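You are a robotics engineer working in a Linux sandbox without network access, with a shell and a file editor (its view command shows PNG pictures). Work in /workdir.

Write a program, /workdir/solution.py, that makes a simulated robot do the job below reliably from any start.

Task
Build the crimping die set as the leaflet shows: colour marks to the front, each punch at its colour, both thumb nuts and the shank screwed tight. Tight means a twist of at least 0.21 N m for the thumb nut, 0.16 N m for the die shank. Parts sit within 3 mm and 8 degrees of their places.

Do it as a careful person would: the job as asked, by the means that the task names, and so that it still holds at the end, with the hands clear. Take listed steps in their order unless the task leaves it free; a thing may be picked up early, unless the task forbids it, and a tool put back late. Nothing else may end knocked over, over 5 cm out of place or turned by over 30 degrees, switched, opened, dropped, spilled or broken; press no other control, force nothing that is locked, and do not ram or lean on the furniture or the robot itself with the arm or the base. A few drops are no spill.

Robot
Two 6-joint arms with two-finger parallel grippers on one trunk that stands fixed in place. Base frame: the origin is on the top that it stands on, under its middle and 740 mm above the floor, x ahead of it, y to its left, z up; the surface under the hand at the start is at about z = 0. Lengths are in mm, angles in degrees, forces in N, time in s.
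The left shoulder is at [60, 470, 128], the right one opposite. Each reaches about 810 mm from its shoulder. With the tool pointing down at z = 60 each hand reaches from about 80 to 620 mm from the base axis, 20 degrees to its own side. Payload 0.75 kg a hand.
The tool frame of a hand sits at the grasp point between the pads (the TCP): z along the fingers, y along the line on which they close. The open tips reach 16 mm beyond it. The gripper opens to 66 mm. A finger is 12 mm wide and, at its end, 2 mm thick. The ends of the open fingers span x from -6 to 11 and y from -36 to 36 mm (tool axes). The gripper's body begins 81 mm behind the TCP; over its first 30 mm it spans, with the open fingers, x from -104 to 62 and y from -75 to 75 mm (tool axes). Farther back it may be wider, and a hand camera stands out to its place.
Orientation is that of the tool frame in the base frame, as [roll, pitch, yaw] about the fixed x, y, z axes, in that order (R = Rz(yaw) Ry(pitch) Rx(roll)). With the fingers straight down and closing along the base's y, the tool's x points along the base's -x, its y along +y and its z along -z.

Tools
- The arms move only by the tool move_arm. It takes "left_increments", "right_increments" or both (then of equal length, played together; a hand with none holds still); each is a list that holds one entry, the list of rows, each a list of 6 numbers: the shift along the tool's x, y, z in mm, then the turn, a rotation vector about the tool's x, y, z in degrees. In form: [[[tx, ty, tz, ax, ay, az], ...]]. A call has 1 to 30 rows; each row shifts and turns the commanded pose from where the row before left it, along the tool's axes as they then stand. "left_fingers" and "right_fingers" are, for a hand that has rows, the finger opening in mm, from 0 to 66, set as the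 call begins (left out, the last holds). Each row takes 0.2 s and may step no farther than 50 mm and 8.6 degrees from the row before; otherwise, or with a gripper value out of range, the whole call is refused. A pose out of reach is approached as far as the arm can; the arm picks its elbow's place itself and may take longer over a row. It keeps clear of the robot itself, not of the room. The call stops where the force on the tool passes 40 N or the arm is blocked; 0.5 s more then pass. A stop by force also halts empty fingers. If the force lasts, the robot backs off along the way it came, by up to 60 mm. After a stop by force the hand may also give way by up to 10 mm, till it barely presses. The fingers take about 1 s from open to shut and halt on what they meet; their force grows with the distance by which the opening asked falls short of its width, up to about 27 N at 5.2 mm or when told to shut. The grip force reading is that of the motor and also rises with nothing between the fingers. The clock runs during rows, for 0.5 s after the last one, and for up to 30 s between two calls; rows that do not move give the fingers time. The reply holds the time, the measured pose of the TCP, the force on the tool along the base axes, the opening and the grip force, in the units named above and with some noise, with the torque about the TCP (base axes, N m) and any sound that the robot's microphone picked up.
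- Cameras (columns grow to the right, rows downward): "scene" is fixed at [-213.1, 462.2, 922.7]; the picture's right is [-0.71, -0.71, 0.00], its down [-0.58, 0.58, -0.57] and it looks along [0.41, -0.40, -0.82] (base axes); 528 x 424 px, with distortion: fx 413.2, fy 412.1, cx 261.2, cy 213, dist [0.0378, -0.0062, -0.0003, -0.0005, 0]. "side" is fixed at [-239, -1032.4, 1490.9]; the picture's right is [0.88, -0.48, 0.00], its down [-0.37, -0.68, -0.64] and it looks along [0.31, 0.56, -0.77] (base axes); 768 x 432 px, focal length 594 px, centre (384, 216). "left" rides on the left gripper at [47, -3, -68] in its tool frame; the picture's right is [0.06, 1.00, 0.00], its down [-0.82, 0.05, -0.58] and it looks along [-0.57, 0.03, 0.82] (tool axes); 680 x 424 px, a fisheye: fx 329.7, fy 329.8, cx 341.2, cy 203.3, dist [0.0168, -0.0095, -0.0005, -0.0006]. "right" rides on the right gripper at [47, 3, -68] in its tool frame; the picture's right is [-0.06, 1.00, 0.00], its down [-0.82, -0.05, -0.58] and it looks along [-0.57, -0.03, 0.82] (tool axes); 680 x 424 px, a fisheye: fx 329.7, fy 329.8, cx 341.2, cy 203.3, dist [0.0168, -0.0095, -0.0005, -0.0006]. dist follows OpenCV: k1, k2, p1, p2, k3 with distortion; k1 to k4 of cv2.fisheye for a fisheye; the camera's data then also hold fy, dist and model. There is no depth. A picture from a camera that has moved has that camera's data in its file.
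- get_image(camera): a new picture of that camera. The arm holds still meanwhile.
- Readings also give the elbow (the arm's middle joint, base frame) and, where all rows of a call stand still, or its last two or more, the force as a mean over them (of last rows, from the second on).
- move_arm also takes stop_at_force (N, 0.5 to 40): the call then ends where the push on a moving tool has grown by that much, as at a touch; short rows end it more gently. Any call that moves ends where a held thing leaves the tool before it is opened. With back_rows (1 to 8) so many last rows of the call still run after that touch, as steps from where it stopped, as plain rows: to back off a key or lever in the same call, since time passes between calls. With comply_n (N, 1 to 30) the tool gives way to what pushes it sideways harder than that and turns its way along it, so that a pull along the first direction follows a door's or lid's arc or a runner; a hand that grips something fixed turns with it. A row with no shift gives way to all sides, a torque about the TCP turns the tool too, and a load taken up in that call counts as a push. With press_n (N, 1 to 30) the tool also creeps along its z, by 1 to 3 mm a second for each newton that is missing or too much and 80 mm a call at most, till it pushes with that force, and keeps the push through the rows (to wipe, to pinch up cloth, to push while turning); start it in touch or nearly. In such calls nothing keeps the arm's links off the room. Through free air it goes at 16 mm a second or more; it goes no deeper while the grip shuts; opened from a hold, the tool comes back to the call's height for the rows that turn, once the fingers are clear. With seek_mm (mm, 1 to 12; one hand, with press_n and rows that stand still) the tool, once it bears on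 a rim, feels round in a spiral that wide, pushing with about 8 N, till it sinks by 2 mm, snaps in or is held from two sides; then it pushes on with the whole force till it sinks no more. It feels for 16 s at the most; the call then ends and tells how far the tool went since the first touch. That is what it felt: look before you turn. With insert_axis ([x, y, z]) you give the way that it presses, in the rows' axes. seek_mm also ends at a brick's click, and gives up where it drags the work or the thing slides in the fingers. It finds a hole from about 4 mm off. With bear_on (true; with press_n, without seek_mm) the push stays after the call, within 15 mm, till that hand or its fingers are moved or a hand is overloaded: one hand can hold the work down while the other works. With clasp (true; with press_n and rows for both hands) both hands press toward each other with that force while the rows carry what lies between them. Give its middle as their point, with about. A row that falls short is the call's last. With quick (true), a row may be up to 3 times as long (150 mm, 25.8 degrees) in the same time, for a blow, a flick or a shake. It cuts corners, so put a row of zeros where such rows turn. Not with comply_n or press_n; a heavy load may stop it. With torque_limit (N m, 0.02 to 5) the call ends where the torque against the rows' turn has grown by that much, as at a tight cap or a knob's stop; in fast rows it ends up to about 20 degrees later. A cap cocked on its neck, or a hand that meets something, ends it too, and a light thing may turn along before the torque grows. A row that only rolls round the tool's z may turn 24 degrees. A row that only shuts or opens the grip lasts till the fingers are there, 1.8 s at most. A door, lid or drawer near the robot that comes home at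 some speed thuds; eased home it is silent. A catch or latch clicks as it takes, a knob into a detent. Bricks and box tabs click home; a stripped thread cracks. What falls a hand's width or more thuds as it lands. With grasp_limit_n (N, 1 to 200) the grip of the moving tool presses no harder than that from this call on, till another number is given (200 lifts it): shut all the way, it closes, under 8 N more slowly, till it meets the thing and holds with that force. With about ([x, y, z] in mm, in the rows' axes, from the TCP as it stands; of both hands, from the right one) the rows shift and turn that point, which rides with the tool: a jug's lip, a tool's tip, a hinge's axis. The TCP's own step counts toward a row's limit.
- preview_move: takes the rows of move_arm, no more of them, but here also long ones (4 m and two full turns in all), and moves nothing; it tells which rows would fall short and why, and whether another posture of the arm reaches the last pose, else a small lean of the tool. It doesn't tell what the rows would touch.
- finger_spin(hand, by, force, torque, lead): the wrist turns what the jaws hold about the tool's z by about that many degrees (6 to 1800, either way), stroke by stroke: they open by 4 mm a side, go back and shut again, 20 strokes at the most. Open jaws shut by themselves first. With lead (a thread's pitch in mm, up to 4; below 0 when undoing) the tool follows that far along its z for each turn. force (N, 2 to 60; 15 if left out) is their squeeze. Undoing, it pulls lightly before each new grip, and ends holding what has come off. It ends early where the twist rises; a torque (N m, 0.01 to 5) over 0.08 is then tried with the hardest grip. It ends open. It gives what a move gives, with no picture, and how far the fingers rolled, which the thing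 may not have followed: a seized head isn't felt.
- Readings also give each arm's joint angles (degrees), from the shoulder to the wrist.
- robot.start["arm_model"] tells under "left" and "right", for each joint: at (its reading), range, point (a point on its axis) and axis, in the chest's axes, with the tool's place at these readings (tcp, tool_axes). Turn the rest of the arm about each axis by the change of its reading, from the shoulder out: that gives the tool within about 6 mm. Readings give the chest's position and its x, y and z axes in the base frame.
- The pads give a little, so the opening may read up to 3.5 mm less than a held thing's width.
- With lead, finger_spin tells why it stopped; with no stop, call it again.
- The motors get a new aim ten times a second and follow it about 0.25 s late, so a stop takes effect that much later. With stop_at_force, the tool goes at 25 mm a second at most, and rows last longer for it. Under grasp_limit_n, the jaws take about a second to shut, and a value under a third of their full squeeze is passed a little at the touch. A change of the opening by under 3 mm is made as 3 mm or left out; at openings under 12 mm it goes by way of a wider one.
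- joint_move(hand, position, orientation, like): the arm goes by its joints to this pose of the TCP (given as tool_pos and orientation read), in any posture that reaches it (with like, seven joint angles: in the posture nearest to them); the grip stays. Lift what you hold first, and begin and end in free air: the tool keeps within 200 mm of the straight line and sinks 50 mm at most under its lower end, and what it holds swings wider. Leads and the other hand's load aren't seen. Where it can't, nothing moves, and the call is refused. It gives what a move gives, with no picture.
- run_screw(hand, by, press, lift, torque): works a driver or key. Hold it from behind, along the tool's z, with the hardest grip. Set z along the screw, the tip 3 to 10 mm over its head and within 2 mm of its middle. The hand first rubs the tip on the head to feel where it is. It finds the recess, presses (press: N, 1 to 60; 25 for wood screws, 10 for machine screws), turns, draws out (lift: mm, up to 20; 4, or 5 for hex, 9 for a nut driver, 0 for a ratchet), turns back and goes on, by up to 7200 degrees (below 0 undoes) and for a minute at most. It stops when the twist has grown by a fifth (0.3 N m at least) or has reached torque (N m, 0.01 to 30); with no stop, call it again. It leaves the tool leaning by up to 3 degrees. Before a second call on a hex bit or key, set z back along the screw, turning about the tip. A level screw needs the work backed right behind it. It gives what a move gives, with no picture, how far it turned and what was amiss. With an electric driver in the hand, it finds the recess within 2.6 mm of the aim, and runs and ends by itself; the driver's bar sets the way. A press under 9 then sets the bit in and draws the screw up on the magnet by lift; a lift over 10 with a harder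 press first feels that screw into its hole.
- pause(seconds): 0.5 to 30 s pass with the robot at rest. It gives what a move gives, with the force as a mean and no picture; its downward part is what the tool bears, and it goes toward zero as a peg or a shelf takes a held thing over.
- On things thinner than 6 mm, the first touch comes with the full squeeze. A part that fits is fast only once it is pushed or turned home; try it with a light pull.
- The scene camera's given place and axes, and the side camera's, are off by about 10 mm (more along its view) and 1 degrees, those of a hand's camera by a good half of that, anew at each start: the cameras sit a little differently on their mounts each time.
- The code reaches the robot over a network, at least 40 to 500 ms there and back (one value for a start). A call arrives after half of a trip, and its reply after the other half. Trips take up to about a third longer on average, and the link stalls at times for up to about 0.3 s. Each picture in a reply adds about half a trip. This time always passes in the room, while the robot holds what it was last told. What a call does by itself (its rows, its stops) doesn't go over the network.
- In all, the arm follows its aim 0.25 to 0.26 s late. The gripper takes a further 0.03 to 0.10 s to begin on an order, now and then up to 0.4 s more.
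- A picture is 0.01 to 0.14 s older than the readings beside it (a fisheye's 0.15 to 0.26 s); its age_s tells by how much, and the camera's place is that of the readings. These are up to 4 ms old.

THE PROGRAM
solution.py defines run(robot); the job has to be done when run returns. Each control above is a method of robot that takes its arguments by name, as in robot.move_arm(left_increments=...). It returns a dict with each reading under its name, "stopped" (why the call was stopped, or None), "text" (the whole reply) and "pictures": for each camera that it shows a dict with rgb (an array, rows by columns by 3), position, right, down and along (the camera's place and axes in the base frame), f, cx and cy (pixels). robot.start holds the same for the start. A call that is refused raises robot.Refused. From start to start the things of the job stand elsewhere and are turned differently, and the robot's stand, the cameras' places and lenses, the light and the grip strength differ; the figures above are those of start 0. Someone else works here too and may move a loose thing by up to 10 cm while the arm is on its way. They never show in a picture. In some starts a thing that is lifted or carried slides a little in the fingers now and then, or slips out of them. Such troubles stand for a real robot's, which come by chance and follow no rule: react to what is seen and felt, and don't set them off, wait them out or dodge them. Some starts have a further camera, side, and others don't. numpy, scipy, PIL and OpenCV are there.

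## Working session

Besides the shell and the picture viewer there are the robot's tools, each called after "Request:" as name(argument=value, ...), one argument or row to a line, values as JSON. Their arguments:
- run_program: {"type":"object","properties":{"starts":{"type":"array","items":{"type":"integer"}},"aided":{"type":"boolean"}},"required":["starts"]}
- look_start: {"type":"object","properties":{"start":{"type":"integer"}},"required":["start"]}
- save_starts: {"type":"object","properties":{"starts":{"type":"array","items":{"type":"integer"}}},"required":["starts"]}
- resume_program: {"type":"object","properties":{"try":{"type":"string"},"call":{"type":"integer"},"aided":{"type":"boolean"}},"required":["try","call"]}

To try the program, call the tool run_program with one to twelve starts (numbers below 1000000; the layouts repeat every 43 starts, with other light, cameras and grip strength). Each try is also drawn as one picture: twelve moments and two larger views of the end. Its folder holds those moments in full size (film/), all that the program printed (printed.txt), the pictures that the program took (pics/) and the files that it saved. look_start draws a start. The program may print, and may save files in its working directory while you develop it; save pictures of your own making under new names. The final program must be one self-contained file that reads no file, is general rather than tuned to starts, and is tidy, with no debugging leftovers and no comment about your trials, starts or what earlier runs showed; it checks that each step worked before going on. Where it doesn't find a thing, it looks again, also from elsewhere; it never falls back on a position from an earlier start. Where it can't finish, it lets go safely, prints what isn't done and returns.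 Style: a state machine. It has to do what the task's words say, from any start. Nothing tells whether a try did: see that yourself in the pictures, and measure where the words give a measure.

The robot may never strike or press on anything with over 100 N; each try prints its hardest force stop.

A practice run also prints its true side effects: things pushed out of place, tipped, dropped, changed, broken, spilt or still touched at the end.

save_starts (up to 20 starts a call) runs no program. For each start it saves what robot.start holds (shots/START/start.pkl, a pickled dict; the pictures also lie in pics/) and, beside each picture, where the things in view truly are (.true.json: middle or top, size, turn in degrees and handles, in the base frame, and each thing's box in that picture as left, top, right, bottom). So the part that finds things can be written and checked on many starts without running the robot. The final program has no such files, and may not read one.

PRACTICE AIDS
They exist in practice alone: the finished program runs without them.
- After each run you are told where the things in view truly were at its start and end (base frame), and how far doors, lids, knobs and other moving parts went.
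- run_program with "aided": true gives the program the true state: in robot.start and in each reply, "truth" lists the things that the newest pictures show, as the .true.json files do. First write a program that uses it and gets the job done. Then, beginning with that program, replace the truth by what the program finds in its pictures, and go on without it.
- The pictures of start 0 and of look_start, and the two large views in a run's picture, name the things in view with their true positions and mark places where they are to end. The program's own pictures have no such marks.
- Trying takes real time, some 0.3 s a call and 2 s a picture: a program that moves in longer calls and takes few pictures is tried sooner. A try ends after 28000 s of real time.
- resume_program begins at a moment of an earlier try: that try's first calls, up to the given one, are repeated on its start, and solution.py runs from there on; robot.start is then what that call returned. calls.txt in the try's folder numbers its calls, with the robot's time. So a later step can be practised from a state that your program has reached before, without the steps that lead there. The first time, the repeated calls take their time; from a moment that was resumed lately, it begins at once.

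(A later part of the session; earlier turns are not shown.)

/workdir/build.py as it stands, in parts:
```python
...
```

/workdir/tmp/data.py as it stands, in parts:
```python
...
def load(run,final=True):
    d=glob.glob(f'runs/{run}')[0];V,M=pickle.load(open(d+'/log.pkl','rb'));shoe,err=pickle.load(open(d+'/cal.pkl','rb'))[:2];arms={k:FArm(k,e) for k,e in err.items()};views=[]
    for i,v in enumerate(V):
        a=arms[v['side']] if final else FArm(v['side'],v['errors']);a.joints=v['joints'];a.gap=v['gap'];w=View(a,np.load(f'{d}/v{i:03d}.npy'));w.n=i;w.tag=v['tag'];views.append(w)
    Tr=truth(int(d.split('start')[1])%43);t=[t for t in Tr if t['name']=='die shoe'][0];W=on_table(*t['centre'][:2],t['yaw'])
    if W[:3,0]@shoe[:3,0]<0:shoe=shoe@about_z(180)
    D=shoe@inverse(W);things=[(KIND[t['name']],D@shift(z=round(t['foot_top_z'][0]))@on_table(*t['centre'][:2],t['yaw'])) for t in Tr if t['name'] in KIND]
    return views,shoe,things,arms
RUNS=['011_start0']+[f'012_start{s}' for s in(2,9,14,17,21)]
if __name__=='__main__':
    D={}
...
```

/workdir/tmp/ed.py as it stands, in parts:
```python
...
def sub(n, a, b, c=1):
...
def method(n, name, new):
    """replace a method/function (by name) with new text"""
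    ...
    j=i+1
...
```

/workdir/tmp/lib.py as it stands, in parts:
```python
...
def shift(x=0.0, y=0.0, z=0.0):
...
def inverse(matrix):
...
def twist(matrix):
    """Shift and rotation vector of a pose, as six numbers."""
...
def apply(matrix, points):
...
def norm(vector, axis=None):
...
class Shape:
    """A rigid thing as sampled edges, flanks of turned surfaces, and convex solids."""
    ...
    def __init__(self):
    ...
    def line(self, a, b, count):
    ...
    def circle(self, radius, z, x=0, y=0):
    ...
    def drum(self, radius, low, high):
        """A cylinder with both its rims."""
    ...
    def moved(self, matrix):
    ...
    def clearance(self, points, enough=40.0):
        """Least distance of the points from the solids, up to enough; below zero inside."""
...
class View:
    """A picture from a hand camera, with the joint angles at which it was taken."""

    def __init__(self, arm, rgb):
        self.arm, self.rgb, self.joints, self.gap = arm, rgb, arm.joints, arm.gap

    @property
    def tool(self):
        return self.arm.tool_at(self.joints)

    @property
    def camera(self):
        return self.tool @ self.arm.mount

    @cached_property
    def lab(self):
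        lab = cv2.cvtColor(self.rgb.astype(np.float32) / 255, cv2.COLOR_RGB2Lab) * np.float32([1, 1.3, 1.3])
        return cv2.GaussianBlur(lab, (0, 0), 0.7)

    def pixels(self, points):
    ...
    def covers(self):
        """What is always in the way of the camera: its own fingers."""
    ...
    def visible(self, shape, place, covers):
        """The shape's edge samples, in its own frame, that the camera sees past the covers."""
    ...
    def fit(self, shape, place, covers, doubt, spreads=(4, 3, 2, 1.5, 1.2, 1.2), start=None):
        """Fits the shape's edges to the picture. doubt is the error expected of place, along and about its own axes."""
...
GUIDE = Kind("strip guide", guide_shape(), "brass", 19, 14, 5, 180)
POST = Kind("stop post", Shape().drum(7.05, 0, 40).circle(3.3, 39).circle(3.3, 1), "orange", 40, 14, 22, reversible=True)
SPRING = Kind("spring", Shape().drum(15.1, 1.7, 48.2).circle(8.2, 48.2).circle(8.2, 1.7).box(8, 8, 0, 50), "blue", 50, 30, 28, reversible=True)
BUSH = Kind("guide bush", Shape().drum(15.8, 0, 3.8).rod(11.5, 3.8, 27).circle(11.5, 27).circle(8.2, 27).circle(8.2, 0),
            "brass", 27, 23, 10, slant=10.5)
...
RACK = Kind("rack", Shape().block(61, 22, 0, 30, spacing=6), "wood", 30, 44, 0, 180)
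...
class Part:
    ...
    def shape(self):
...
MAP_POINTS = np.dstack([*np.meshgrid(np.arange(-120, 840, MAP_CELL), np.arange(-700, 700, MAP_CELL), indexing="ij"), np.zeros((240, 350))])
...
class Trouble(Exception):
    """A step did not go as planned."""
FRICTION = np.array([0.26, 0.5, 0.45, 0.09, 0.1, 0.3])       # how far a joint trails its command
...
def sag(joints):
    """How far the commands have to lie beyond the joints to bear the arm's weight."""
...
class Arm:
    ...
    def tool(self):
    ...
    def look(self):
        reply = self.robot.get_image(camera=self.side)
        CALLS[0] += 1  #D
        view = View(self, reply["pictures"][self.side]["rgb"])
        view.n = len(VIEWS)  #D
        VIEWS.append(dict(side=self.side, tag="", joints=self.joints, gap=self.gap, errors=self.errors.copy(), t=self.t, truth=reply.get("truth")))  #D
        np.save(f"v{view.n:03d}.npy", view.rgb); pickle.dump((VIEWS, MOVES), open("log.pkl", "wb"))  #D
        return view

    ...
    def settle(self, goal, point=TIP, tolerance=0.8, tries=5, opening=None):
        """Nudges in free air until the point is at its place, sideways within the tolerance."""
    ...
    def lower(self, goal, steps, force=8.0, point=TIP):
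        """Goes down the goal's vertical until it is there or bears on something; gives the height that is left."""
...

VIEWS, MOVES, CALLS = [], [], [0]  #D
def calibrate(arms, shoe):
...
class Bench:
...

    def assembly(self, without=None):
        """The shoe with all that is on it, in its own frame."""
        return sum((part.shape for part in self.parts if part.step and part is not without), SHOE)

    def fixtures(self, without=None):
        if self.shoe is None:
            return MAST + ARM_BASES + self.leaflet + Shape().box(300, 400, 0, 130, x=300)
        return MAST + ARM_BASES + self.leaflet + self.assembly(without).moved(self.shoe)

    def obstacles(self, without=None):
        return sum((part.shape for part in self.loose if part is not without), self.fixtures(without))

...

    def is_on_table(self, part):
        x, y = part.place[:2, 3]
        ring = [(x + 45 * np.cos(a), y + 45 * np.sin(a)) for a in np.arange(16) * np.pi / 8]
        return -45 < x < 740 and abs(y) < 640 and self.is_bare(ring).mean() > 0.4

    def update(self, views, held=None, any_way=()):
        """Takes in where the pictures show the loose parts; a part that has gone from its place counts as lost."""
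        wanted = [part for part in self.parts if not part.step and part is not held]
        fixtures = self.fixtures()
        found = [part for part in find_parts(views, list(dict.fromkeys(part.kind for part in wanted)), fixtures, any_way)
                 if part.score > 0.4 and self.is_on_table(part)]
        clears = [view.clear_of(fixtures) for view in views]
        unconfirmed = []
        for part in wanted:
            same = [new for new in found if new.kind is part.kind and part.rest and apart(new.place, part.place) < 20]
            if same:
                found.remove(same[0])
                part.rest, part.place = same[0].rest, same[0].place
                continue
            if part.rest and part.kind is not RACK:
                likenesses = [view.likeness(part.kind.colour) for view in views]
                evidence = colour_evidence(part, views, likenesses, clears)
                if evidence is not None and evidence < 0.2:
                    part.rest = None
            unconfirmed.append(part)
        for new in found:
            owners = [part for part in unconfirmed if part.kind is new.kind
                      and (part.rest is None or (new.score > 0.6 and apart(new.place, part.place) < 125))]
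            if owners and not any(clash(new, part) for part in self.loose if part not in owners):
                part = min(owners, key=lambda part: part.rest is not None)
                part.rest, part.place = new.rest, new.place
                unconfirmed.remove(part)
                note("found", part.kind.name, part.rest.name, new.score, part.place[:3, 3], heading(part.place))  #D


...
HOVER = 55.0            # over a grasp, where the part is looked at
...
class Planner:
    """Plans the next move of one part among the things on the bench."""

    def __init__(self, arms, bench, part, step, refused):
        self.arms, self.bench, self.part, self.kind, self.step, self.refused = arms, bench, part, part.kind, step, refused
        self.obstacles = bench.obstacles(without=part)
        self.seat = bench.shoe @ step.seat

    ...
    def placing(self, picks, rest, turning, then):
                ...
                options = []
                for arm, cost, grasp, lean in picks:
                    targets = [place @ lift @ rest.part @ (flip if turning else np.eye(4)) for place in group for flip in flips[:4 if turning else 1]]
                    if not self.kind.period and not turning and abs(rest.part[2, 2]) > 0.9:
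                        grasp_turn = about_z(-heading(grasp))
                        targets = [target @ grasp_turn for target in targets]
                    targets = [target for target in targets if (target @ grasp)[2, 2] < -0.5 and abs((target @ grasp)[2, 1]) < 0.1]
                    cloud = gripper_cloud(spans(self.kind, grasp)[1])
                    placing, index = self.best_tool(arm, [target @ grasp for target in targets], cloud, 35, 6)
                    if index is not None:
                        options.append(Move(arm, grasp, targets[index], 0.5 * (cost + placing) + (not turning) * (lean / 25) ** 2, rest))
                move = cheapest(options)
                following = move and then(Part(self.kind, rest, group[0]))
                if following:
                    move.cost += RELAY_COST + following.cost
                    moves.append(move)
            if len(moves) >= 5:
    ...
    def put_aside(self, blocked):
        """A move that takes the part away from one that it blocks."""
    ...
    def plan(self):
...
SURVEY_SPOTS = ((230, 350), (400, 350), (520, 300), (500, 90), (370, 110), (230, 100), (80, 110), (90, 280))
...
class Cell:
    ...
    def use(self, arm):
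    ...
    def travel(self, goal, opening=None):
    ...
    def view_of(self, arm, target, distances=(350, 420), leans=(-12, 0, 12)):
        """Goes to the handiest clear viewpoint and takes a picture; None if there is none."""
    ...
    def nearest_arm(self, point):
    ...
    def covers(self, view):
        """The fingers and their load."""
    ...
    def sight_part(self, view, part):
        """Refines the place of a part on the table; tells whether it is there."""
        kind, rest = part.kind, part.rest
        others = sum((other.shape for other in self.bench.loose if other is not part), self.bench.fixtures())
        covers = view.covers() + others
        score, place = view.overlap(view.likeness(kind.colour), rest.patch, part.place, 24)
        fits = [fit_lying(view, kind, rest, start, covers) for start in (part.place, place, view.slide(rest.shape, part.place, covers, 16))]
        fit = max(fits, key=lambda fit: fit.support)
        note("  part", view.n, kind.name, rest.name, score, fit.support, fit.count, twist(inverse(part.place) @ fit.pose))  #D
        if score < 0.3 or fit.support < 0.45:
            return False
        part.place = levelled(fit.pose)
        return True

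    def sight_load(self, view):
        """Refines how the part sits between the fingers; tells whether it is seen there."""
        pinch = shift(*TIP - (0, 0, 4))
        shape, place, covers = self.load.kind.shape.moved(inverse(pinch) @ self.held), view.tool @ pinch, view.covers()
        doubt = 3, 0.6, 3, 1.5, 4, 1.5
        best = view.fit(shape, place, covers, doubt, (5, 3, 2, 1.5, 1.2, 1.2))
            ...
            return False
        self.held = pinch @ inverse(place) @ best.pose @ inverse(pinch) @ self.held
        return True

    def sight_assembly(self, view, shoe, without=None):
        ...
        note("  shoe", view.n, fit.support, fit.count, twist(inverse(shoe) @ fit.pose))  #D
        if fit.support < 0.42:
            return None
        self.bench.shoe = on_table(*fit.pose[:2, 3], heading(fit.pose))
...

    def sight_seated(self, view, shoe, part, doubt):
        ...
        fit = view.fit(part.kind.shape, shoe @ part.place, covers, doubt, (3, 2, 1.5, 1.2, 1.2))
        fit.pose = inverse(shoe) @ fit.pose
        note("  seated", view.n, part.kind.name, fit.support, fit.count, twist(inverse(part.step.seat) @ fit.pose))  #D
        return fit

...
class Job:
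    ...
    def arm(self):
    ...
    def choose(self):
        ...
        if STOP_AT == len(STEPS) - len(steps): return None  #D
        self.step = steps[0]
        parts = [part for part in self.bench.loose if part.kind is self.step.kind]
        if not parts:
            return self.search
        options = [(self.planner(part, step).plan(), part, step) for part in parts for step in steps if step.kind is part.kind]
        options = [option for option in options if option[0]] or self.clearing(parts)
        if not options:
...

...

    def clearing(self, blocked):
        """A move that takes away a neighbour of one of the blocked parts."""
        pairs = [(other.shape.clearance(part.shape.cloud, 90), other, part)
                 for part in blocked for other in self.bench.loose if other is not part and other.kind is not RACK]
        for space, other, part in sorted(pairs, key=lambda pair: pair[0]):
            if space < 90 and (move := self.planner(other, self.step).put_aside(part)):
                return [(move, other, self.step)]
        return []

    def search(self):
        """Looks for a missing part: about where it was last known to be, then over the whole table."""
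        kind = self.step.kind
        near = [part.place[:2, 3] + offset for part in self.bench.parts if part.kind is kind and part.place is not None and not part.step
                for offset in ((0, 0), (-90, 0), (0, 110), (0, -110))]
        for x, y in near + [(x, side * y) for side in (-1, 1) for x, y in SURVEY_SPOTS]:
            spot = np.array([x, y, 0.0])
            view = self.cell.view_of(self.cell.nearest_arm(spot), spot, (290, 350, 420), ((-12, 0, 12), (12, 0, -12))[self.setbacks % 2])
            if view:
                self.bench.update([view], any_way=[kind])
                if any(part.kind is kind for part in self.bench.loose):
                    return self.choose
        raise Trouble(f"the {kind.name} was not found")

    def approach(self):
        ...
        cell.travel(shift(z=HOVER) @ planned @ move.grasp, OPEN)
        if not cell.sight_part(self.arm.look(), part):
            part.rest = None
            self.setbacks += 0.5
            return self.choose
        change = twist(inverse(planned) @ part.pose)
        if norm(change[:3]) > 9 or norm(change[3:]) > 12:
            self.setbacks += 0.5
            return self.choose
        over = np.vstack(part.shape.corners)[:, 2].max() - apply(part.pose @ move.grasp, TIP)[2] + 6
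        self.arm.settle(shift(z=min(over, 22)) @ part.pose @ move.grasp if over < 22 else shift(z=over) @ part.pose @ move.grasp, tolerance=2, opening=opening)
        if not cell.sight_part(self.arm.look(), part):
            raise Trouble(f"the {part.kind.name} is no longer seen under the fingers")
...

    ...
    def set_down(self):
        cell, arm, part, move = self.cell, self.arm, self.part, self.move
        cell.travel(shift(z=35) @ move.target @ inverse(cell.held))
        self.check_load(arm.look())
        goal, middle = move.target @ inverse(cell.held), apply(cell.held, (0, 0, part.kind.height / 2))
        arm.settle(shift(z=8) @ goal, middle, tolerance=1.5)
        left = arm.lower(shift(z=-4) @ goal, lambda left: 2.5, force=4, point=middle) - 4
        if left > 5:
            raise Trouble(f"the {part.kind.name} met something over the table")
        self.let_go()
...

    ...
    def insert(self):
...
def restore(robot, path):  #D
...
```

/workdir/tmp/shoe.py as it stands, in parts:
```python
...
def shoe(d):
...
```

```bash
cd /workdir && cat > tmp/n.sh <<'EOF'
#!/bin/bash
# n.sh RUN from-view-regex nlines : compact notes
f=$(ls -d /workdir/runs/$1*|head -1)/notes.txt
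grep -v '^shoe\|^calib' $f | sed 's/  */ /g; s/\[ /[/g' | cut -c1-${W:-170} | awk -v p="$2" -v n="${3:-40}" -v b="${4:-0}" '{a[NR]=$0} !s && $0~p {s=NR} END{for(i=s-b;i<s+n&&i<=NR;i++)print a[i]}'
EOF
chmod +x tmp/n.sh; grep -h '^plan\|TROUBLE\|STOPPED\|^found\|seek\|seated' runs/014_start0/notes.txt | sed 's/  */ /g'| tail -n +19 | cut -c1-130; echo; tmp/n.sh 014_start0 TROUBLE 6 16; echo; echo; grep -h '^plan\|TROUBLE\|STOPPED\|^found\|seek\|seated' runs/014_start2/notes.txt | sed 's/  */ /g'| tail -n +18 | cut -c1-130;  tmp/n.sh 014_start2 TROUBLE 8 12
```

```text
plan anvil upright [322.2 67.1] left 14.28 upright [150. 44. 0.] [-78.6 23.9 96.1 2.1 59.2 -76.9]
plan anvil upright [150. 44.] right 4.08 None [ 255.6 -182.9 22. ] [ 55.5 8.3 115.3 -0.4 56.7 22.8]
 seated 41 anvil 0.78 97 [ 0.2 -0. 0.1 1.4 0.6 -179.9]
plan strip guide upright [523.6 362. ] left 15.64 upright [106. 44. 0.] [-84.3 23.5 98.3 2. 57.5 -82.5]
plan strip guide upright [161. 177.8] left 15.69 upright [106. 44. 0.] [-84.3 23.7 98.1 1.9 57.9 -82.5]
plan strip guide upright [106. 44.] right 5.36 None [ 275.9 -215. 22. ] [ 49.6 7. 118.8 -0.4 54.6 16.9]
 seated 52 strip guide 0.91 80 [ 0.4 0.9 -0.1 0.9 2.7 -179.7]
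found strip guide upright 0.82 [575.2 408.3 -0.1] 141.04
plan strip guide upright [575.2 408.3] left 15.66 upright [106. 44. 0.] [-84.2 23.4 98.5 1.7 57.3 -82.3]
plan strip guide upright [106. 44.] right 5.39 None [ 235.9 -150.1 22. ] [ 60.9 11.9 111.8 -0.4 56.7 28.2]
 seated 63 strip guide 0.90 80 [ -0.1 0.7 0.1 -0.6 -2.4 179.9]
plan stop post upright [391.1 -27.7] right 3.84 None [ 297.2 -156.9 22. ] [ 54.7 9.4 112.3 -5.4 49.6 24.6]
 seek 2.20 [ 0.4 -0.1 -2.2]
 seated 70 stop post 0.85 48 [ -0.8 0.4 3.9 1.8 -1.7 -90. ]
plan stop post upright [411.4 280.4] left 15.18 upright [150. 44. 0.] [-79. 23.5 94.6 1.8 61.3 12.9]
plan stop post upright [150. 44.] right 5.13 None [ 214.6 -207.5 22. ] [ 59.7 -0.8 125.1 -0.4 56.1 -153. ]
 seek 0.34 [-2.3 -1.9 -0.3]
 seated 81 stop post 0.69 52 [-0.1 0.4 4.8 1.2 2.7 45. ]
plan spring upright [374.1 14.3] right 4.26 None [ 191.1 -222.7 22. ] [ 60. -10.7 135.6 3.6 46.1 -20.3]
STOPPED right move_arm stopped in row 2 (right hand): it sank and bears again, or is held from two sides; the commanded pose is no
 seek -2.85 [ 0.2 -2.6 2.9]
 seated 88 spring 0.68 69 [ -0.4 -0.6 2.9 1.1 -0.8 -15. ]
plan spring upright [130.7 360.9] left 13.32 upright [150. 44. 0.] [-80. 31.2 81.5 3.8 78.5 11.2]
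plan spring upright [150. 44.] right 3.09 None [ 320.2 -142.9 22. ] [51.4 18.5 96.7 -0.4 65.2 18.5]
 seated 98 spring 0.75 64 [ 0.1 -0.5 4. 0.6 -0.7 -105. ]
plan guide bush upright [350.8 225.3] left 14.74 upright [150. 44. 0.] [-79. 24.8 95.1 1.7 59.8 12.9]
plan guide bush upright [150. 44.] right 4.73 None [ 190.5 -222. 72. ] [ 62.1 -7.9 124.8 -0.4 63.5 -0.5]
plan guide bush upright [276.9 181.5] left 14.74 upright [150. 44. 0.] [-79. 24.8 95. 1.8 59.9 12.9]
STOPPED left move_arm stopped in row 2 (left hand): the force on the tool passed its limit at 41 N (the readings are from after th
TROUBLE the left arm was stopped
STOPPED left move_arm stopped in row 2 (left hand): the force on the tool passed its limit at 54 N (the readings are from after th
TROUBLE the left arm was stopped
STOPPED left move_arm stopped in row 2 (left hand): the force on the tool passed its limit at 48 N (the readings are from after th
TROUBLE the left arm was stopped
STOPPED left move_arm stopped in row 2 (left hand): the force on the tool passed its limit at 57 N (the readings are from after th
TROUBLE the left arm was stopped

 part 103 guide bush upright 0.76 0.40 95 [-0.4 0.5 1.1 -0.2 0.2 0. ]
== choose t=711 calls=521
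plan guide bush upright [276.9 181.5] left 14.74 upright [150. 44. 0.] [-79. 24.8 95. 1.8 59.9 12.9]
== approach t=711 calls=521
 part 104 guide bush upright 0.80 0.57 96 [-2.8 -2.1 0.5 -0.6 1.2 -0.3]
 settle 2 [0. -0.1 0.8] [-0.1 -0.1 0.1] [1.3 -2.7 0.1]
 part 105 guide bush upright 0.84 0.63 95 [0.5 1. 0.8 0.1 0.3 0. ]
 settle 1 [0.2 -0.1 0.1] [0. 0.1 -0. ] [1.9 -4.3 -1.3]
== grasp t=725 calls=528
 lower 16.8:0.9,-1.7:2 10.7:-1.4,-0.2:-0 5.7:-0.7,0.2:2 1.2:1.1,0.6:2 -0.7:-0.1,-1.1:0
 gap 21.60 23.08 27.00 [0.8 0.5 1.2 -0.2 0.2 0.2]
== lift t=730 calls=534
 load 106 0.75 76 [-0.2 -0.2 0.4 0. 0.2 0. ]
== set_down t=732 calls=537
 load 107 0.71 76 [0.1 -0.1 -0.1 0.2 -0.1 0. ]
STOPPED left move_arm stopped in row 2 (left hand): the force on the tool passed its limit at 41 N (the readings are from after the stop); the commanded pose is now the m
TROUBLE the left arm was stopped
== recover t=738 calls=541
== put_down t=743 calls=547
== set_down t=743 calls=547
 load 108 0.69 77 [-0.2 0.2 -4.8 0.1 5.3 -0. ]
STOPPED left move_arm stopped in row 2 (left hand): the force on the tool passed its limit at 54 N (the readings are from after the stop); the commanded pose is now the m


found rack upright 0.53 [ 141.9 -286.3 0.7] 84.46
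plan anvil upright [407.5 67.7] left 4.00 None [221.1 -50.7 22. ] [-72.4 43.6 56.7 -0.7 79.1 -70.3]
 seated 37 anvil 0.86 100 [ -0.6 0.6 0.6 0.7 -1.6 179.8]
plan strip guide upright [334.4 403. ] left 5.23 None [222.3 -12.9 22. ] [-71. 36.1 71.8 -0.8 71.7 -69. ]
 seated 43 strip guide 0.88 80 [ 1. 0.3 -0.7 -0.5 -1.3 179. ]
plan punch plate upright [312.6 128.2] left 40.13 upright [216. 198. 0.] [-60.4 6.7 125.2 -1. 48.2 60.4]
plan stop post upright [224.7 108.3] right 40.24 upright [ 238. -154. 0.] [ 61.4 5.2 123.8 -2.6 39.2 4. ]
plan strip guide upright [233. 67.7] right 5.46 None [220. -88.4 22. ] [ 67.4 18.6 101.5 -2. 59.5 71. ]
 seated 57 strip guide 0.78 78 [ -0.1 0.4 0.6 -1.4 1. -179.3]
plan stop post upright [ 238. -154.] right 4.07 None [268.9 -51.7 22. ] [ 68. 24.4 89.2 -12.8 63.4 76.9]
 seated 63 stop post 0.82 49 [ -0.9 -0.1 4.6 1.1 -0.9 -75. ]
plan stop post upright [188.7 318.9] left 4.45 None [172.8 -48.7 22. ] [-78. 39.6 62.2 -0.9 78.2 104.5]
 seated 69 stop post 0.78 50 [ 0.5 0.1 4.4 -2.4 1.4 -135. ]
plan spring upright [ 84.1 253.5] left 3.35 None [145.4 -48.9 22. ] [-80.1 38.3 63.4 -0.9 78.1 -78.2]
 seek 0.71 [ 0.6 0.3 -0.7]
 seated 76 spring 0.78 67 [-0.5 0.3 2.9 -0.6 -0.1 90. ]
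plan spring upright [418.7 233.4] left 6.28 None [297.1 -52.4 22. ] [-66.7 42.2 56.9 2.9 71.2 -20.4]
 seated 82 spring 0.67 67 [ 0.2 -0. 2.4 -0.4 -0.9 -15. ]
plan guide bush upright [319.7 337.5] left 4.77 None [145. -48.3 72. ] [-80.5 37.6 58.4 -0.9 83.8 -3.4]
STOPPED left move_arm stopped in row 3 (left hand): the held thing left the tool; the commanded pose is now the measured one []
TROUBLE the left arm was stopped
plan guide bush upright [112.7 160.9] left 4.80 None [145. -48.3 72. ] [-80.5 37.4 58.6 -0.9 83.5 -3.4]
 seated 90 guide bush 0.56 77 [ 0.5 1.2 3.7 0.6 -0.5 -0. ]
found guide bush upside down 0.60 [316.5 337.6 -0.5] 0.00
plan guide bush upside down [316.5 337.6] left 50.44 upside down [128. 66. 27.] [-79.9 20.4 102.5 -0.8 56.9 -49.2]
== choose t=647 calls=439
plan guide bush upright [319.7 337.5] left 4.77 None [145. -48.3 72. ] [-80.5 37.6 58.4 -0.9 83.8 -3.4]
== approach t=647 calls=439
 part 83 guide bush upright 0.68 0.52 97 [-1.6 0.8 1.9 -0.2 0.5 0. ]
 settle 1 [0.2 0.4 0.6] [0. -0.3 0. ] [0.2 -0.2 1.1]
 part 84 guide bush upright 0.79 0.62 95 [-1.1 1.1 2. 0.1 0.3 -0. ]
 settle 1 [-0.5 0.4 -0.4] [0. -0.1 0.1] [2.2 -2.6 -1.1]
== grasp t=656 calls=444
 lower 18.3:0.4,-1.1:1 11.4:0.9,-0.5:1 5.4:0.0,0.8:1 2.2:0.7,-0.9:2 -0.0:-0.5,0.3:0
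 gap 22.30 22.87 32.70 [-1.6 0.8 0.2 0.2 0.1 -0.3]
== lift t=662 calls=450
STOPPED left move_arm stopped in row 3 (left hand): the held thing left the tool; the commanded pose is now the measured one []
TROUBLE the left arm was stopped
== recover t=665 calls=452
== choose t=668 calls=454
plan guide bush upright [112.7 160.9] left 4.80 None [145. -48.3 72. ] [-80.5 37.4 58.6 -0.9 83.5 -3.4]
== approach t=668 calls=454
 part 85 guide bush upright 0.73 0.49 96 [0. 0. 1.4 0. -0. 0. ]
 settle 1 [0.6 -0.8 -0.8] [0.1 -0.4 -0.1] [-1. -0.1 1.5]
 part 86 guide bush upright 0.74 0.67 95 [0.1 0.6 0.9 -0.1 -0.2 0. ]
```

```bash
cd /workdir && cat > tmp/ov.py <<'EOF'
import sys,glob; sys.path.insert(0,'tmp')
from lib import *
import lib
lib.note=lambda *a:None
class R: pass
def rdir(run): return glob.glob(f'/workdir/runs/{run}*')[0]
def state(run,n):
    """job snapshot right after view n was taken, and the view"""
    d=rdir(run);V=pickle.load(open(d+'/log.pkl','rb'))[0];v=V[n]
    ss=sorted(int(f.split('/s')[-1][:-4]) for f in glob.glob(d+'/s[0-9]*.pkl'))
    for s in ss:
        job,name=lib.restore(R(),f'{d}/s{s}.pkl')
        if max(a.t for a in job.cell.arms)>v['t']+1e-3: break
        prev=job,name
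    job=prev[0] if PREV[0] else job
    a=[a for a in job.cell.arms if a.side==v['side']][0];a.joints,a.gap=v['joints'],v['gap']
    w=View(a,np.load(f'{d}/v{n:03d}.npy'));w.n=n
    return job,w
PREV=[False]
def draw(view,items,half=70,sc=3,centre=None,label='',gain=1.0):
    """items: (shape,place,covers)"""
    sh,pl,_=items[0]
    c=view.pixels(apply(pl,np.vstack(sh.corners)).mean(0)) if centre is None else np.array(centre,float)
    M=np.float32([[-sc,0,sc*(c[0]+half)],[0,-sc,sc*(c[1]+half)]])
    im=cv2.warpAffine(np.clip(view.rgb[...,::-1]*gain,0,255).astype(np.uint8),M,(int(2*half*sc),)*2,flags=cv2.INTER_CUBIC)
    for (sh,pl,cov),col in zip(items,((0,255,0),(255,0,255),(255,255,0))):
        p,_=view.visible(sh,pl,cov)
        for q in view.pixels(apply(pl,p)): cv2.circle(im,tuple(np.round((M@np.r_[q,1])*8).astype(int).tolist()),9,col,-1,cv2.LINE_AA,3)
    cv2.putText(im,f'{view.n} {label}',(4,16),0,.5,(0,255,255),2);return im
def mont(ims,cols):
    while len(ims)%cols: ims.append(ims[0]*0)
    cv2.imwrite('/workdir/tmp/a.png',np.vstack([np.hstack(ims[i:i+cols]) for i in range(0,len(ims),cols)]))
if __name__=='__main__':
    ims=[];half,sc,cols=float(sys.argv[1]),float(sys.argv[2]),int(sys.argv[3])
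    for run,idx in zip(sys.argv[4::2],sys.argv[5::2]):
        for n in eval(idx):
            job,v=state(run,n);p=job.part
            P=v.tool@job.cell.held if job.cell.load else job.shoe@p.place if p.step else p.pose if p.rest else p.place
            it=[(p.kind.shape,P,v.covers())]
            if job.cell.load and job.shoe is not None and not job.move.rest: it.append((job.bench.assembly(),job.shoe,job.cell.covers(v)))
            ims.append(draw(v,it,half,sc))
    mont(ims,cols)
EOF
python tmp/ov.py 75 2.4 4 014_start0 "[103,105,106,83,84,65,66,81]"
```

```text
(no output)
```

View /workdir/tmp/a.png

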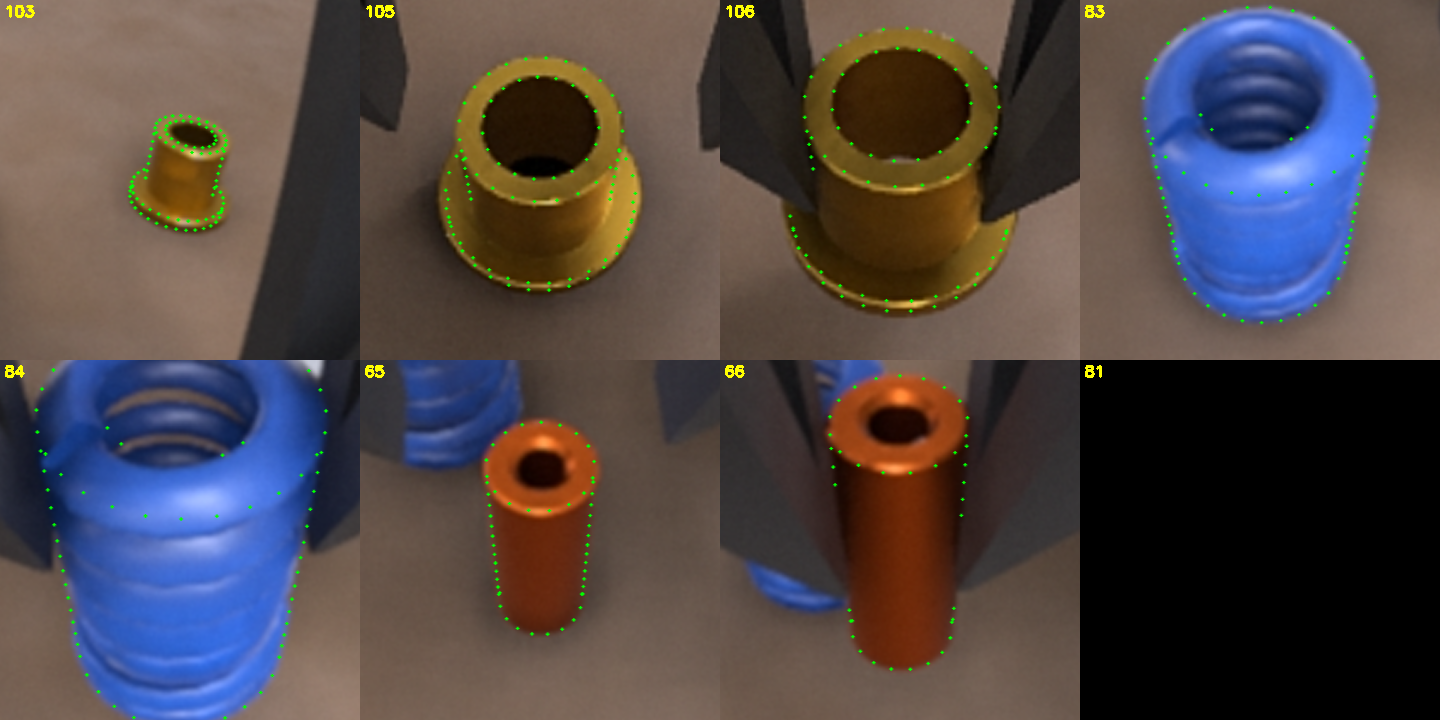

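```bash
cd /workdir && W=420 tmp/n.sh 014_start0 "seek -2.85" 1 4; W=420 tmp/n.sh 014_start2 "seek 0.71" 1 2;  W=420 tmp/n.sh 014_start2 "seated 90" 1 11 | grep -v ==; python - <<'EOF'
import sys; sys.path.insert(0,'tmp')
from ed import *
sub(4,'Shape().drum(7.05, 0, 40).circle(3.3, 39).circle(3.3, 1)','Shape().drum(7.3, 0, 40).circle(3.3, 39).circle(3.3, 1)')
sub(4,'drum(15.8, 0, 3.8)','drum(17, 0, 3.8)')
sub(5,'VIEWS, MOVES, CALLS = [], [], [0]  #D','VIEWS, MOVES, CALLS, FITS = [], [], [0], []  #D')
sub(5,'pickle.dump((VIEWS, MOVES), open','pickle.dump((VIEWS, MOVES, FITS), open')
sub(8,'''        if score < 0.3 or fit.support < 0.45:
            return False
''','''        FITS.append(("part", view.n, kind.name, rest.name, fit.pose @ rest.part, fit.support))  #D
        if score < 0.3 or fit.support < 0.35 or score + fit.support < 1:
            return False
''')
sub(8,'''@ inverse(pinch) @ self.held
        return True''','''@ inverse(pinch) @ self.held
        FITS.append(("load", view.n, self.load.kind.name, None, view.tool @ self.held, best.support))  #D
        return True''')
sub(8,'''        fit.pose = inverse(shoe) @ fit.pose
''','''        FITS.append(("seated", view.n, part.kind.name, shoe @ part.place, fit.pose, fit.support))  #D
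        fit.pose = inverse(shoe) @ fit.pose
''')
sub(8,'''        if fit.support < 0.42:
''','''        FITS.append(("shoe", view.n, [(p.kind.name, p.place) for p in self.bench.parts if p.step and p is not without], None, fit.pose, fit.support))  #D
        if fit.support < 0.42:
''')
sub(9,'''        if not cell.sight_part(self.arm.look(), part):
            part.rest = None
            self.setbacks += 0.5
            return self.choose
        change = twist(inverse(planned) @ part.pose)
        if norm(change[:3]) > 9 or norm(change[3:]) > 12:
            self.setbacks += 0.5
            return self.choose
''','''        if not cell.sight_part(self.arm.look(), part):
            part.rest = None
            raise Trouble(f"the {part.kind.name} is not where it was")
        change = twist(inverse(planned) @ part.pose)
        if norm(change[:3]) > 9 or norm(change[3:]) > 12:
            raise Trouble(f"the {part.kind.name} lies otherwise than planned")
''')
sub(9,'''        self.arm.settle(shift(z=min(over, 22)) @ part.pose @ move.grasp if over < 22 else shift(z=over) @ part.pose @ move.grasp, tolerance=2, opening=opening)
''','''        self.arm.settle(shift(z=over) @ part.pose @ move.grasp, tolerance=2, opening=opening)
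''')
sub(9,'''        self.step = steps[0]
        parts = [part for part in self.bench.loose if part.kind is self.step.kind]
        if not parts:
            return self.search
''','''        self.step = steps[0]
        if self.bench.missing:
            return self.search
        parts = [part for part in self.bench.loose if part.kind is self.step.kind]
''')
sub(6,'''    def assembly(''','''    @property
    def missing(self):
        return [part for part in self.parts if part.rest is None and not part.step and part.kind is not RACK]

    def assembly(''')
method(9,'search','''
    def search(self):
        """Looks for a missing part: about where it was last known to be, then over the whole table."""
        cell, bench, part = self.cell, self.bench, self.bench.missing[0]
        near = [] if part.place is None else part.place[:2, 3] + ((0, 0), (-90, 0), (0, 110), (90, 0), (0, -110))
        for x, y in [*near, *((x, side * y) for side in (-1, 1) for x, y in SURVEY_SPOTS)]:
            spot = np.array([x, y, 0.0])
            view = cell.view_of(cell.nearest_arm(spot), spot, (250, 300, 360, 420), (0, 12, -12) if self.setbacks % 2 else (-12, 0, 12))
            if view:
                bench.update([view], any_way=[part.kind])
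                if part not in bench.missing:
                    return self.choose
        raise Trouble(f"the {part.kind.name} was not found")
''')
method(9,'clearing','''
    def clearing(self, blocked):
        """A move that takes away a neighbour of one of the blocked parts, best one that alone is in the way."""
        options = []
        for part, other in product(blocked, self.bench.loose):
            space = other.shape.clearance(part.shape.cloud, 90)
            if space < 90 and other is not part and other.kind is not RACK:
                options.append((self.planner(part, self.step, other).plan() is None, space, other, part))
        for _, _, other, part in sorted(options, key=lambda option: option[:2]):
            if move := self.planner(other, self.step).put_aside(part):
                return [(move, other, self.step)]
        return []
''')
method(9,'planner','''
    def planner(self, part, step, *ignored):
        return Planner(self.cell.arms, self.bench, part, step, self.refused, ignored)
''')
sub(7,'def __init__(self, arms, bench, part, step, refused):','def __init__(self, arms, bench, part, step, refused, ignored=()):')
sub(7,'bench.obstacles(without=part)','bench.obstacles(part, *ignored)')
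sub(6,'''    def obstacles(self, without=None):
        return sum((part.shape for part in self.loose if part is not without), self.fixtures(without))''','''    def obstacles(self, *without):
        return sum((part.shape for part in self.loose if part not in without), self.fixtures())''')
sub(6,'def fixtures(self, without=None):','def fixtures(self):')
sub(6,'self.assembly(without).moved(self.shoe)','self.assembly().moved(self.shoe)')
sub(6,'def update(self, views, held=None, any_way=()):','def update(self, views, any_way=()):')
sub(6,'if not part.seated and part is not held]','if not part.step]')
sub(8,'''        others = sum((other.shape for other in self.bench.loose if other is not part), self.bench.fixtures())
        covers = view.covers() + others
''','''        covers = view.covers() + self.bench.obstacles(part)
''')
sub(9,'''        cell.travel(shift(z=35) @ move.target @ inverse(cell.held))
''','''        cell.travel(shift(z=55) @ move.target @ inverse(cell.held))
''')
sub(9,'''        arm.settle(shift(z=8) @ goal, middle, tolerance=1.5)
        left = arm.lower(shift(z=-4) @ goal, lambda left: 2.5, force=4, point=middle) - 4
        if left > 5:
''','''        left = arm.lower(shift(z=-4) @ goal, lambda left: 7 if left > 16 else 2.5, force=4, point=middle) - 4
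        if left > 6:
            self.bench.rule_out(move.target[:3, 3])
''')
sub(6,'''    def is_on_table(''','''    def rule_out(self, point):
        """Notes that the table is not free about this point."""
        self.bare[norm(MAP_POINTS[..., :2] - point[:2], 2) < 35] = 0

    def is_on_table(''')
EOF
grep -n "seated" src/*.py | grep -v sight_seated | head; python build.py after=3
```

```text
== insert t=542 calls=379
 lower 104.9:-0.9,-0.6:0 104.3:0.5,0.1:1 100.0:0.1,-0.4:0 93.4:0.4,0.2:1 85.2:-0.2,0.0:2 78.5:0.1,-0.0:2 71.4:-0.2,0.3:1 64.4:-0.1,0.3:0 57.5:-0.1,0.5:1 50.5:-0.1,-0.2:2 43.6:0.1,-0.1:1 36.4:0.3,0.1:1 29.5:0.1,0.1:1 22.4:0.2,0.4:1 15.2:0.3,0.0:2 8.0:0.1,0.1:1 5.2:0.1,0.0:2 4.7:-0.1,-0.2:11
 left 2.70
STOPPED right move_arm stopped in row 2 (right hand): it sank and bears again, or is held from two sides; the commanded pose is now the measured one []
 seek -2.85 [0.2 -2.6 2.9]
 lower 107.4:-0.3,-0.1:0 105.1:1.2,0.9:-0 101.8:0.0,1.1:1 97.7:-0.1,0.9:0 88.8:-0.1,-1.4:1 84.3:1.1,-0.6:1 80.0:0.6,0.4:0 69.7:0.7,0.2:0 62.7:1.0,-0.1:0 56.8:1.2,-0.0:2 48.4:1.4,-0.3:-1 45.9:1.7,-0.0:3 37.2:1.5,-0.0:3 31.0:1.2,0.0:1 23.0:1.6,-0.2:2 17.0:1.7,0.3:2 12.6:1.9,0.6:4 4.7:1.3,0.4:7 4.7:1.4,0.3:3 4.6:1.4,0.3:11
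 left 2.63
 seek 0.71 [0.6 0.3 -0.7]
 shoe 88 0.76 763 [0.1 -0. 0. 0.2 0. -0.2]
 settle 5 [1. 0.4 0.8] [0.2 -0.3 -0.2] [-1.4 3.8 -1.6]
 load 89 0.69 83 [0.1 -0. -0.1 0.1 0.1 -0. ]
 shoe 89 0.73 701 [0.4 -0.4 0.7 -0.1 0.1 -0.1]
 settle 5 [-1. 0.3 1.7] [-0. -0.2 0.1] [-0.5 2.6 -0.2]
 lower 51.3:-0.0,0.0:-0 47.2:0.4,-0.4:-0 35.4:-0.9,-1.3:2 34.0:0.9,0.1:4 26.3:0.7,0.3:1 18.7:0.8,0.0:2 12.4:0.2,0.3:0 9.1:0.8,0.2:2 4.1:0.4,0.0:6 3.9:0.3,0.1:7 3.6:0.3,0.4:13
 left 1.63
 shoe 90 0.70 669 [-0.2 0.2 -0.4 -0.1 -0.1 0.2]
 seated 90 guide bush 0.56 77 [0.5 1.2 3.7 0.6 -0.5 -0. ]
src/8_cell.py:226:        FITS.append(("seated", view.n, part.kind.name, shoe @ part.place, fit.pose, fit.support))  #D
src/8_cell.py:228:        note("  seated", view.n, part.kind.name, fit.support, fit.count, twist(inverse(part.step.seat) @ fit.pose))  #DTraceback (most recent call last):
  File "<stdin>", line 96, in <module>
  File "/workdir/tmp/ed.py", line 4, in sub
    s=open(path).read(); assert a in s, (path,a); open(path,'w').write(s.replace(a,b,c))
                                ^^^^^^
AssertionError: ('/workdir/src/6_bench.py', 'if not part.seated and part is not held]')
```

```bash
cd /workdir && python - <<'EOF'
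import sys; sys.path.insert(0,'tmp')
from ed import *
sub(6,'if not part.step and part is not held]','if not part.step]')
sub(8,'''        others = sum((other.shape for other in self.bench.loose if other is not part), self.bench.fixtures())
        covers = view.covers() + others
''','''        covers = view.covers() + self.bench.obstacles(part)
''')
sub(9,'''        cell.travel(shift(z=35) @ move.target @ inverse(cell.held))
''','''        cell.travel(shift(z=55) @ move.target @ inverse(cell.held))
''')
sub(9,'''        arm.settle(shift(z=8) @ goal, middle, tolerance=1.5)
        left = arm.lower(shift(z=-4) @ goal, lambda left: 2.5, force=4, point=middle) - 4
        if left > 5:
''','''        left = arm.lower(shift(z=-4) @ goal, lambda left: 7 if left > 16 else 2.5, force=4, point=middle) - 4
        if left > 6:
            self.bench.rule_out(move.target[:3, 3])
''')
sub(6,'''    def is_on_table(''','''    def rule_out(self, point):
        """Notes that the table is not free about this point."""
        self.bare[norm(MAP_POINTS[..., :2] - point[:2], 2) < 35] = 0

    def is_on_table(''')
sub(7,'cloud, 35, 6)','cloud, HOVER, 6)')
EOF
python build.py after=3; cat > tmp/mv.py <<'EOF'
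import sys,glob; sys.path.insert(0,'tmp')
from lib import *
import matplotlib; matplotlib.use('Agg'); import matplotlib.pyplot as P
fig,ax=P.subplots(3,6,figsize=(19,9))
for r,(run,side) in enumerate(eval(sys.argv[1])):
    M=pickle.load(open(glob.glob(f'runs/{run}*')[0]+'/log.pkl','rb'))[1]
    M=[m for m in M if m[0]==side and m[9] and abs(m[5][2])<5]
    b,a,q=[np.array([m[i] for m in M]) for i in (2,3,4)];rows=np.array([m[8] for m in M])
    lag=a-q-np.array([sag(x) for x in q]);mv=q-b
    for j in range(6):
        k=rows<=2
        ax[r,j].scatter(np.clip(mv[k,j],-2.5,2.5),lag[k,j],s=6,c=[m[6]<60 for m,kk in zip(M,k) if kk],cmap='bwr');ax[r,j].grid();ax[r,j].set_ylim(-1.5,1.5);ax[r,j].axhline(FRICTION[j],c='g');ax[r,j].axhline(-FRICTION[j],c='g')
P.tight_layout();P.savefig('tmp/a.png',dpi=75)
EOF
python tmp/mv.py "[('014_start0','right'),('014_start0','left'),('014_start2','left')]"
```

```text
Traceback (most recent call last):
  File "/workdir/tmp/mv.py", line 3, in <module>
    import matplotlib; matplotlib.use('Agg'); import matplotlib.pyplot as P
    ^^^^^^^^^^^^^^^^^
ModuleNotFoundError: No module named 'matplotlib'
```

View /workdir/tmp/a.png

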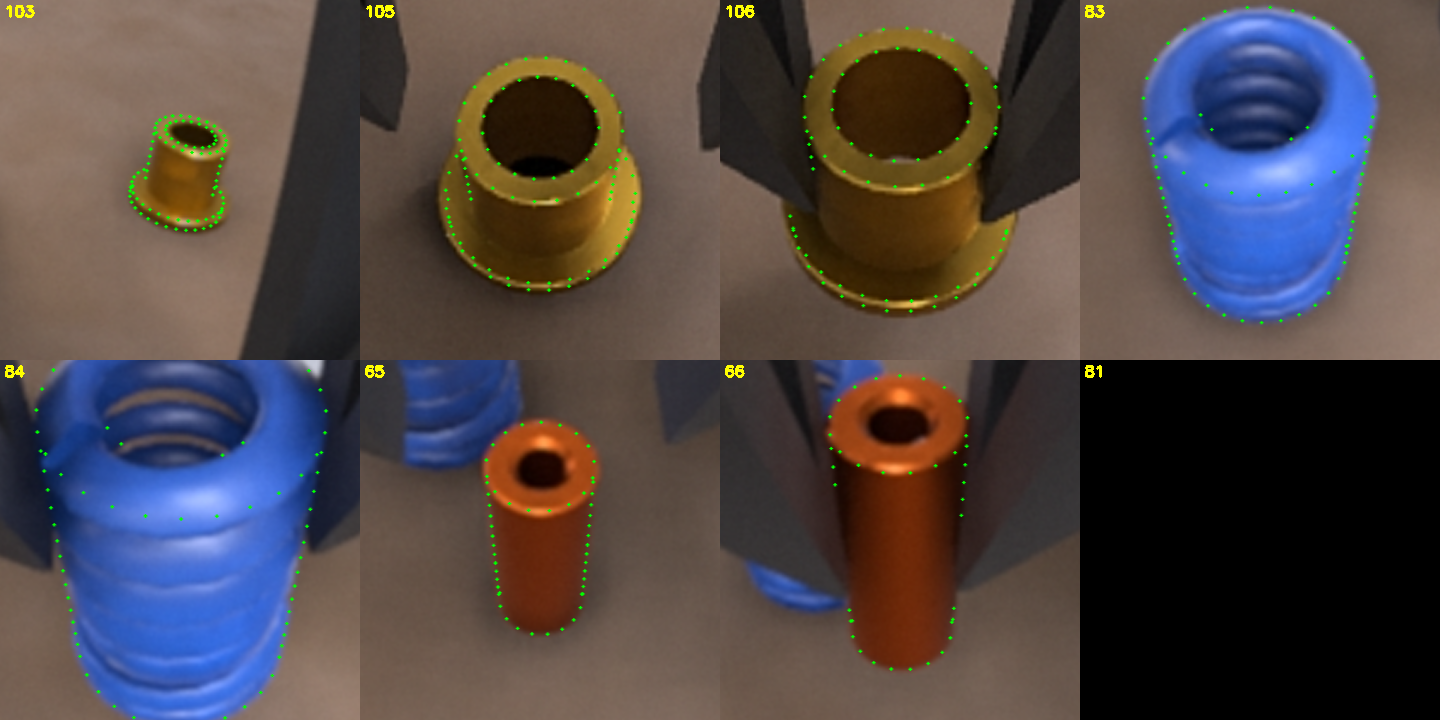

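```bash
cd /workdir && cat > tmp/mv.py <<'EOF'
import sys,glob; sys.path.insert(0,'tmp')
from lib import *
ims=[]
for r,(run,side) in enumerate(eval(sys.argv[1])):
    M=pickle.load(open(glob.glob(f'runs/{run}*')[0]+'/log.pkl','rb'))[1]
    M=[m for m in M if m[0]==side and m[9] and abs(m[5][2])<5 and m[8]<=2]
    b,a,q=[np.array([m[i] for m in M]) for i in (2,3,4)]
    lag=a-q-np.array([sag(x) for x in q]);mv=q-b;row=[]
    for j in range(6):
        im=np.full((260,240,3),255,np.uint8);X=lambda x,y:(int(120+np.clip(x,-1.9,1.9)*60),int(130-y*120))
        for g in np.arange(-1,1.1,.25): cv2.line(im,X(-2,g),X(2,g),(225,)*3 if g else (120,)*3)
        for g in (-1,0,1): cv2.line(im,X(g,-2),X(g,2),(200,)*3)
        for s in(1,-1):cv2.line(im,X(-2,s*FRICTION[j]),X(2,s*FRICTION[j]),(0,180,0))
        for x,y in zip(mv[:,j],lag[:,j]): cv2.circle(im,X(x,y),1,(200,0,0),-1)
        row.append(im)
    ims.append(np.hstack(row))
cv2.imwrite('tmp/a.png',np.vstack(ims))
EOF
python tmp/mv.py "[('014_start0','right'),('014_start0','left'),('014_start2','left')]"
```

```text
(no output)
```

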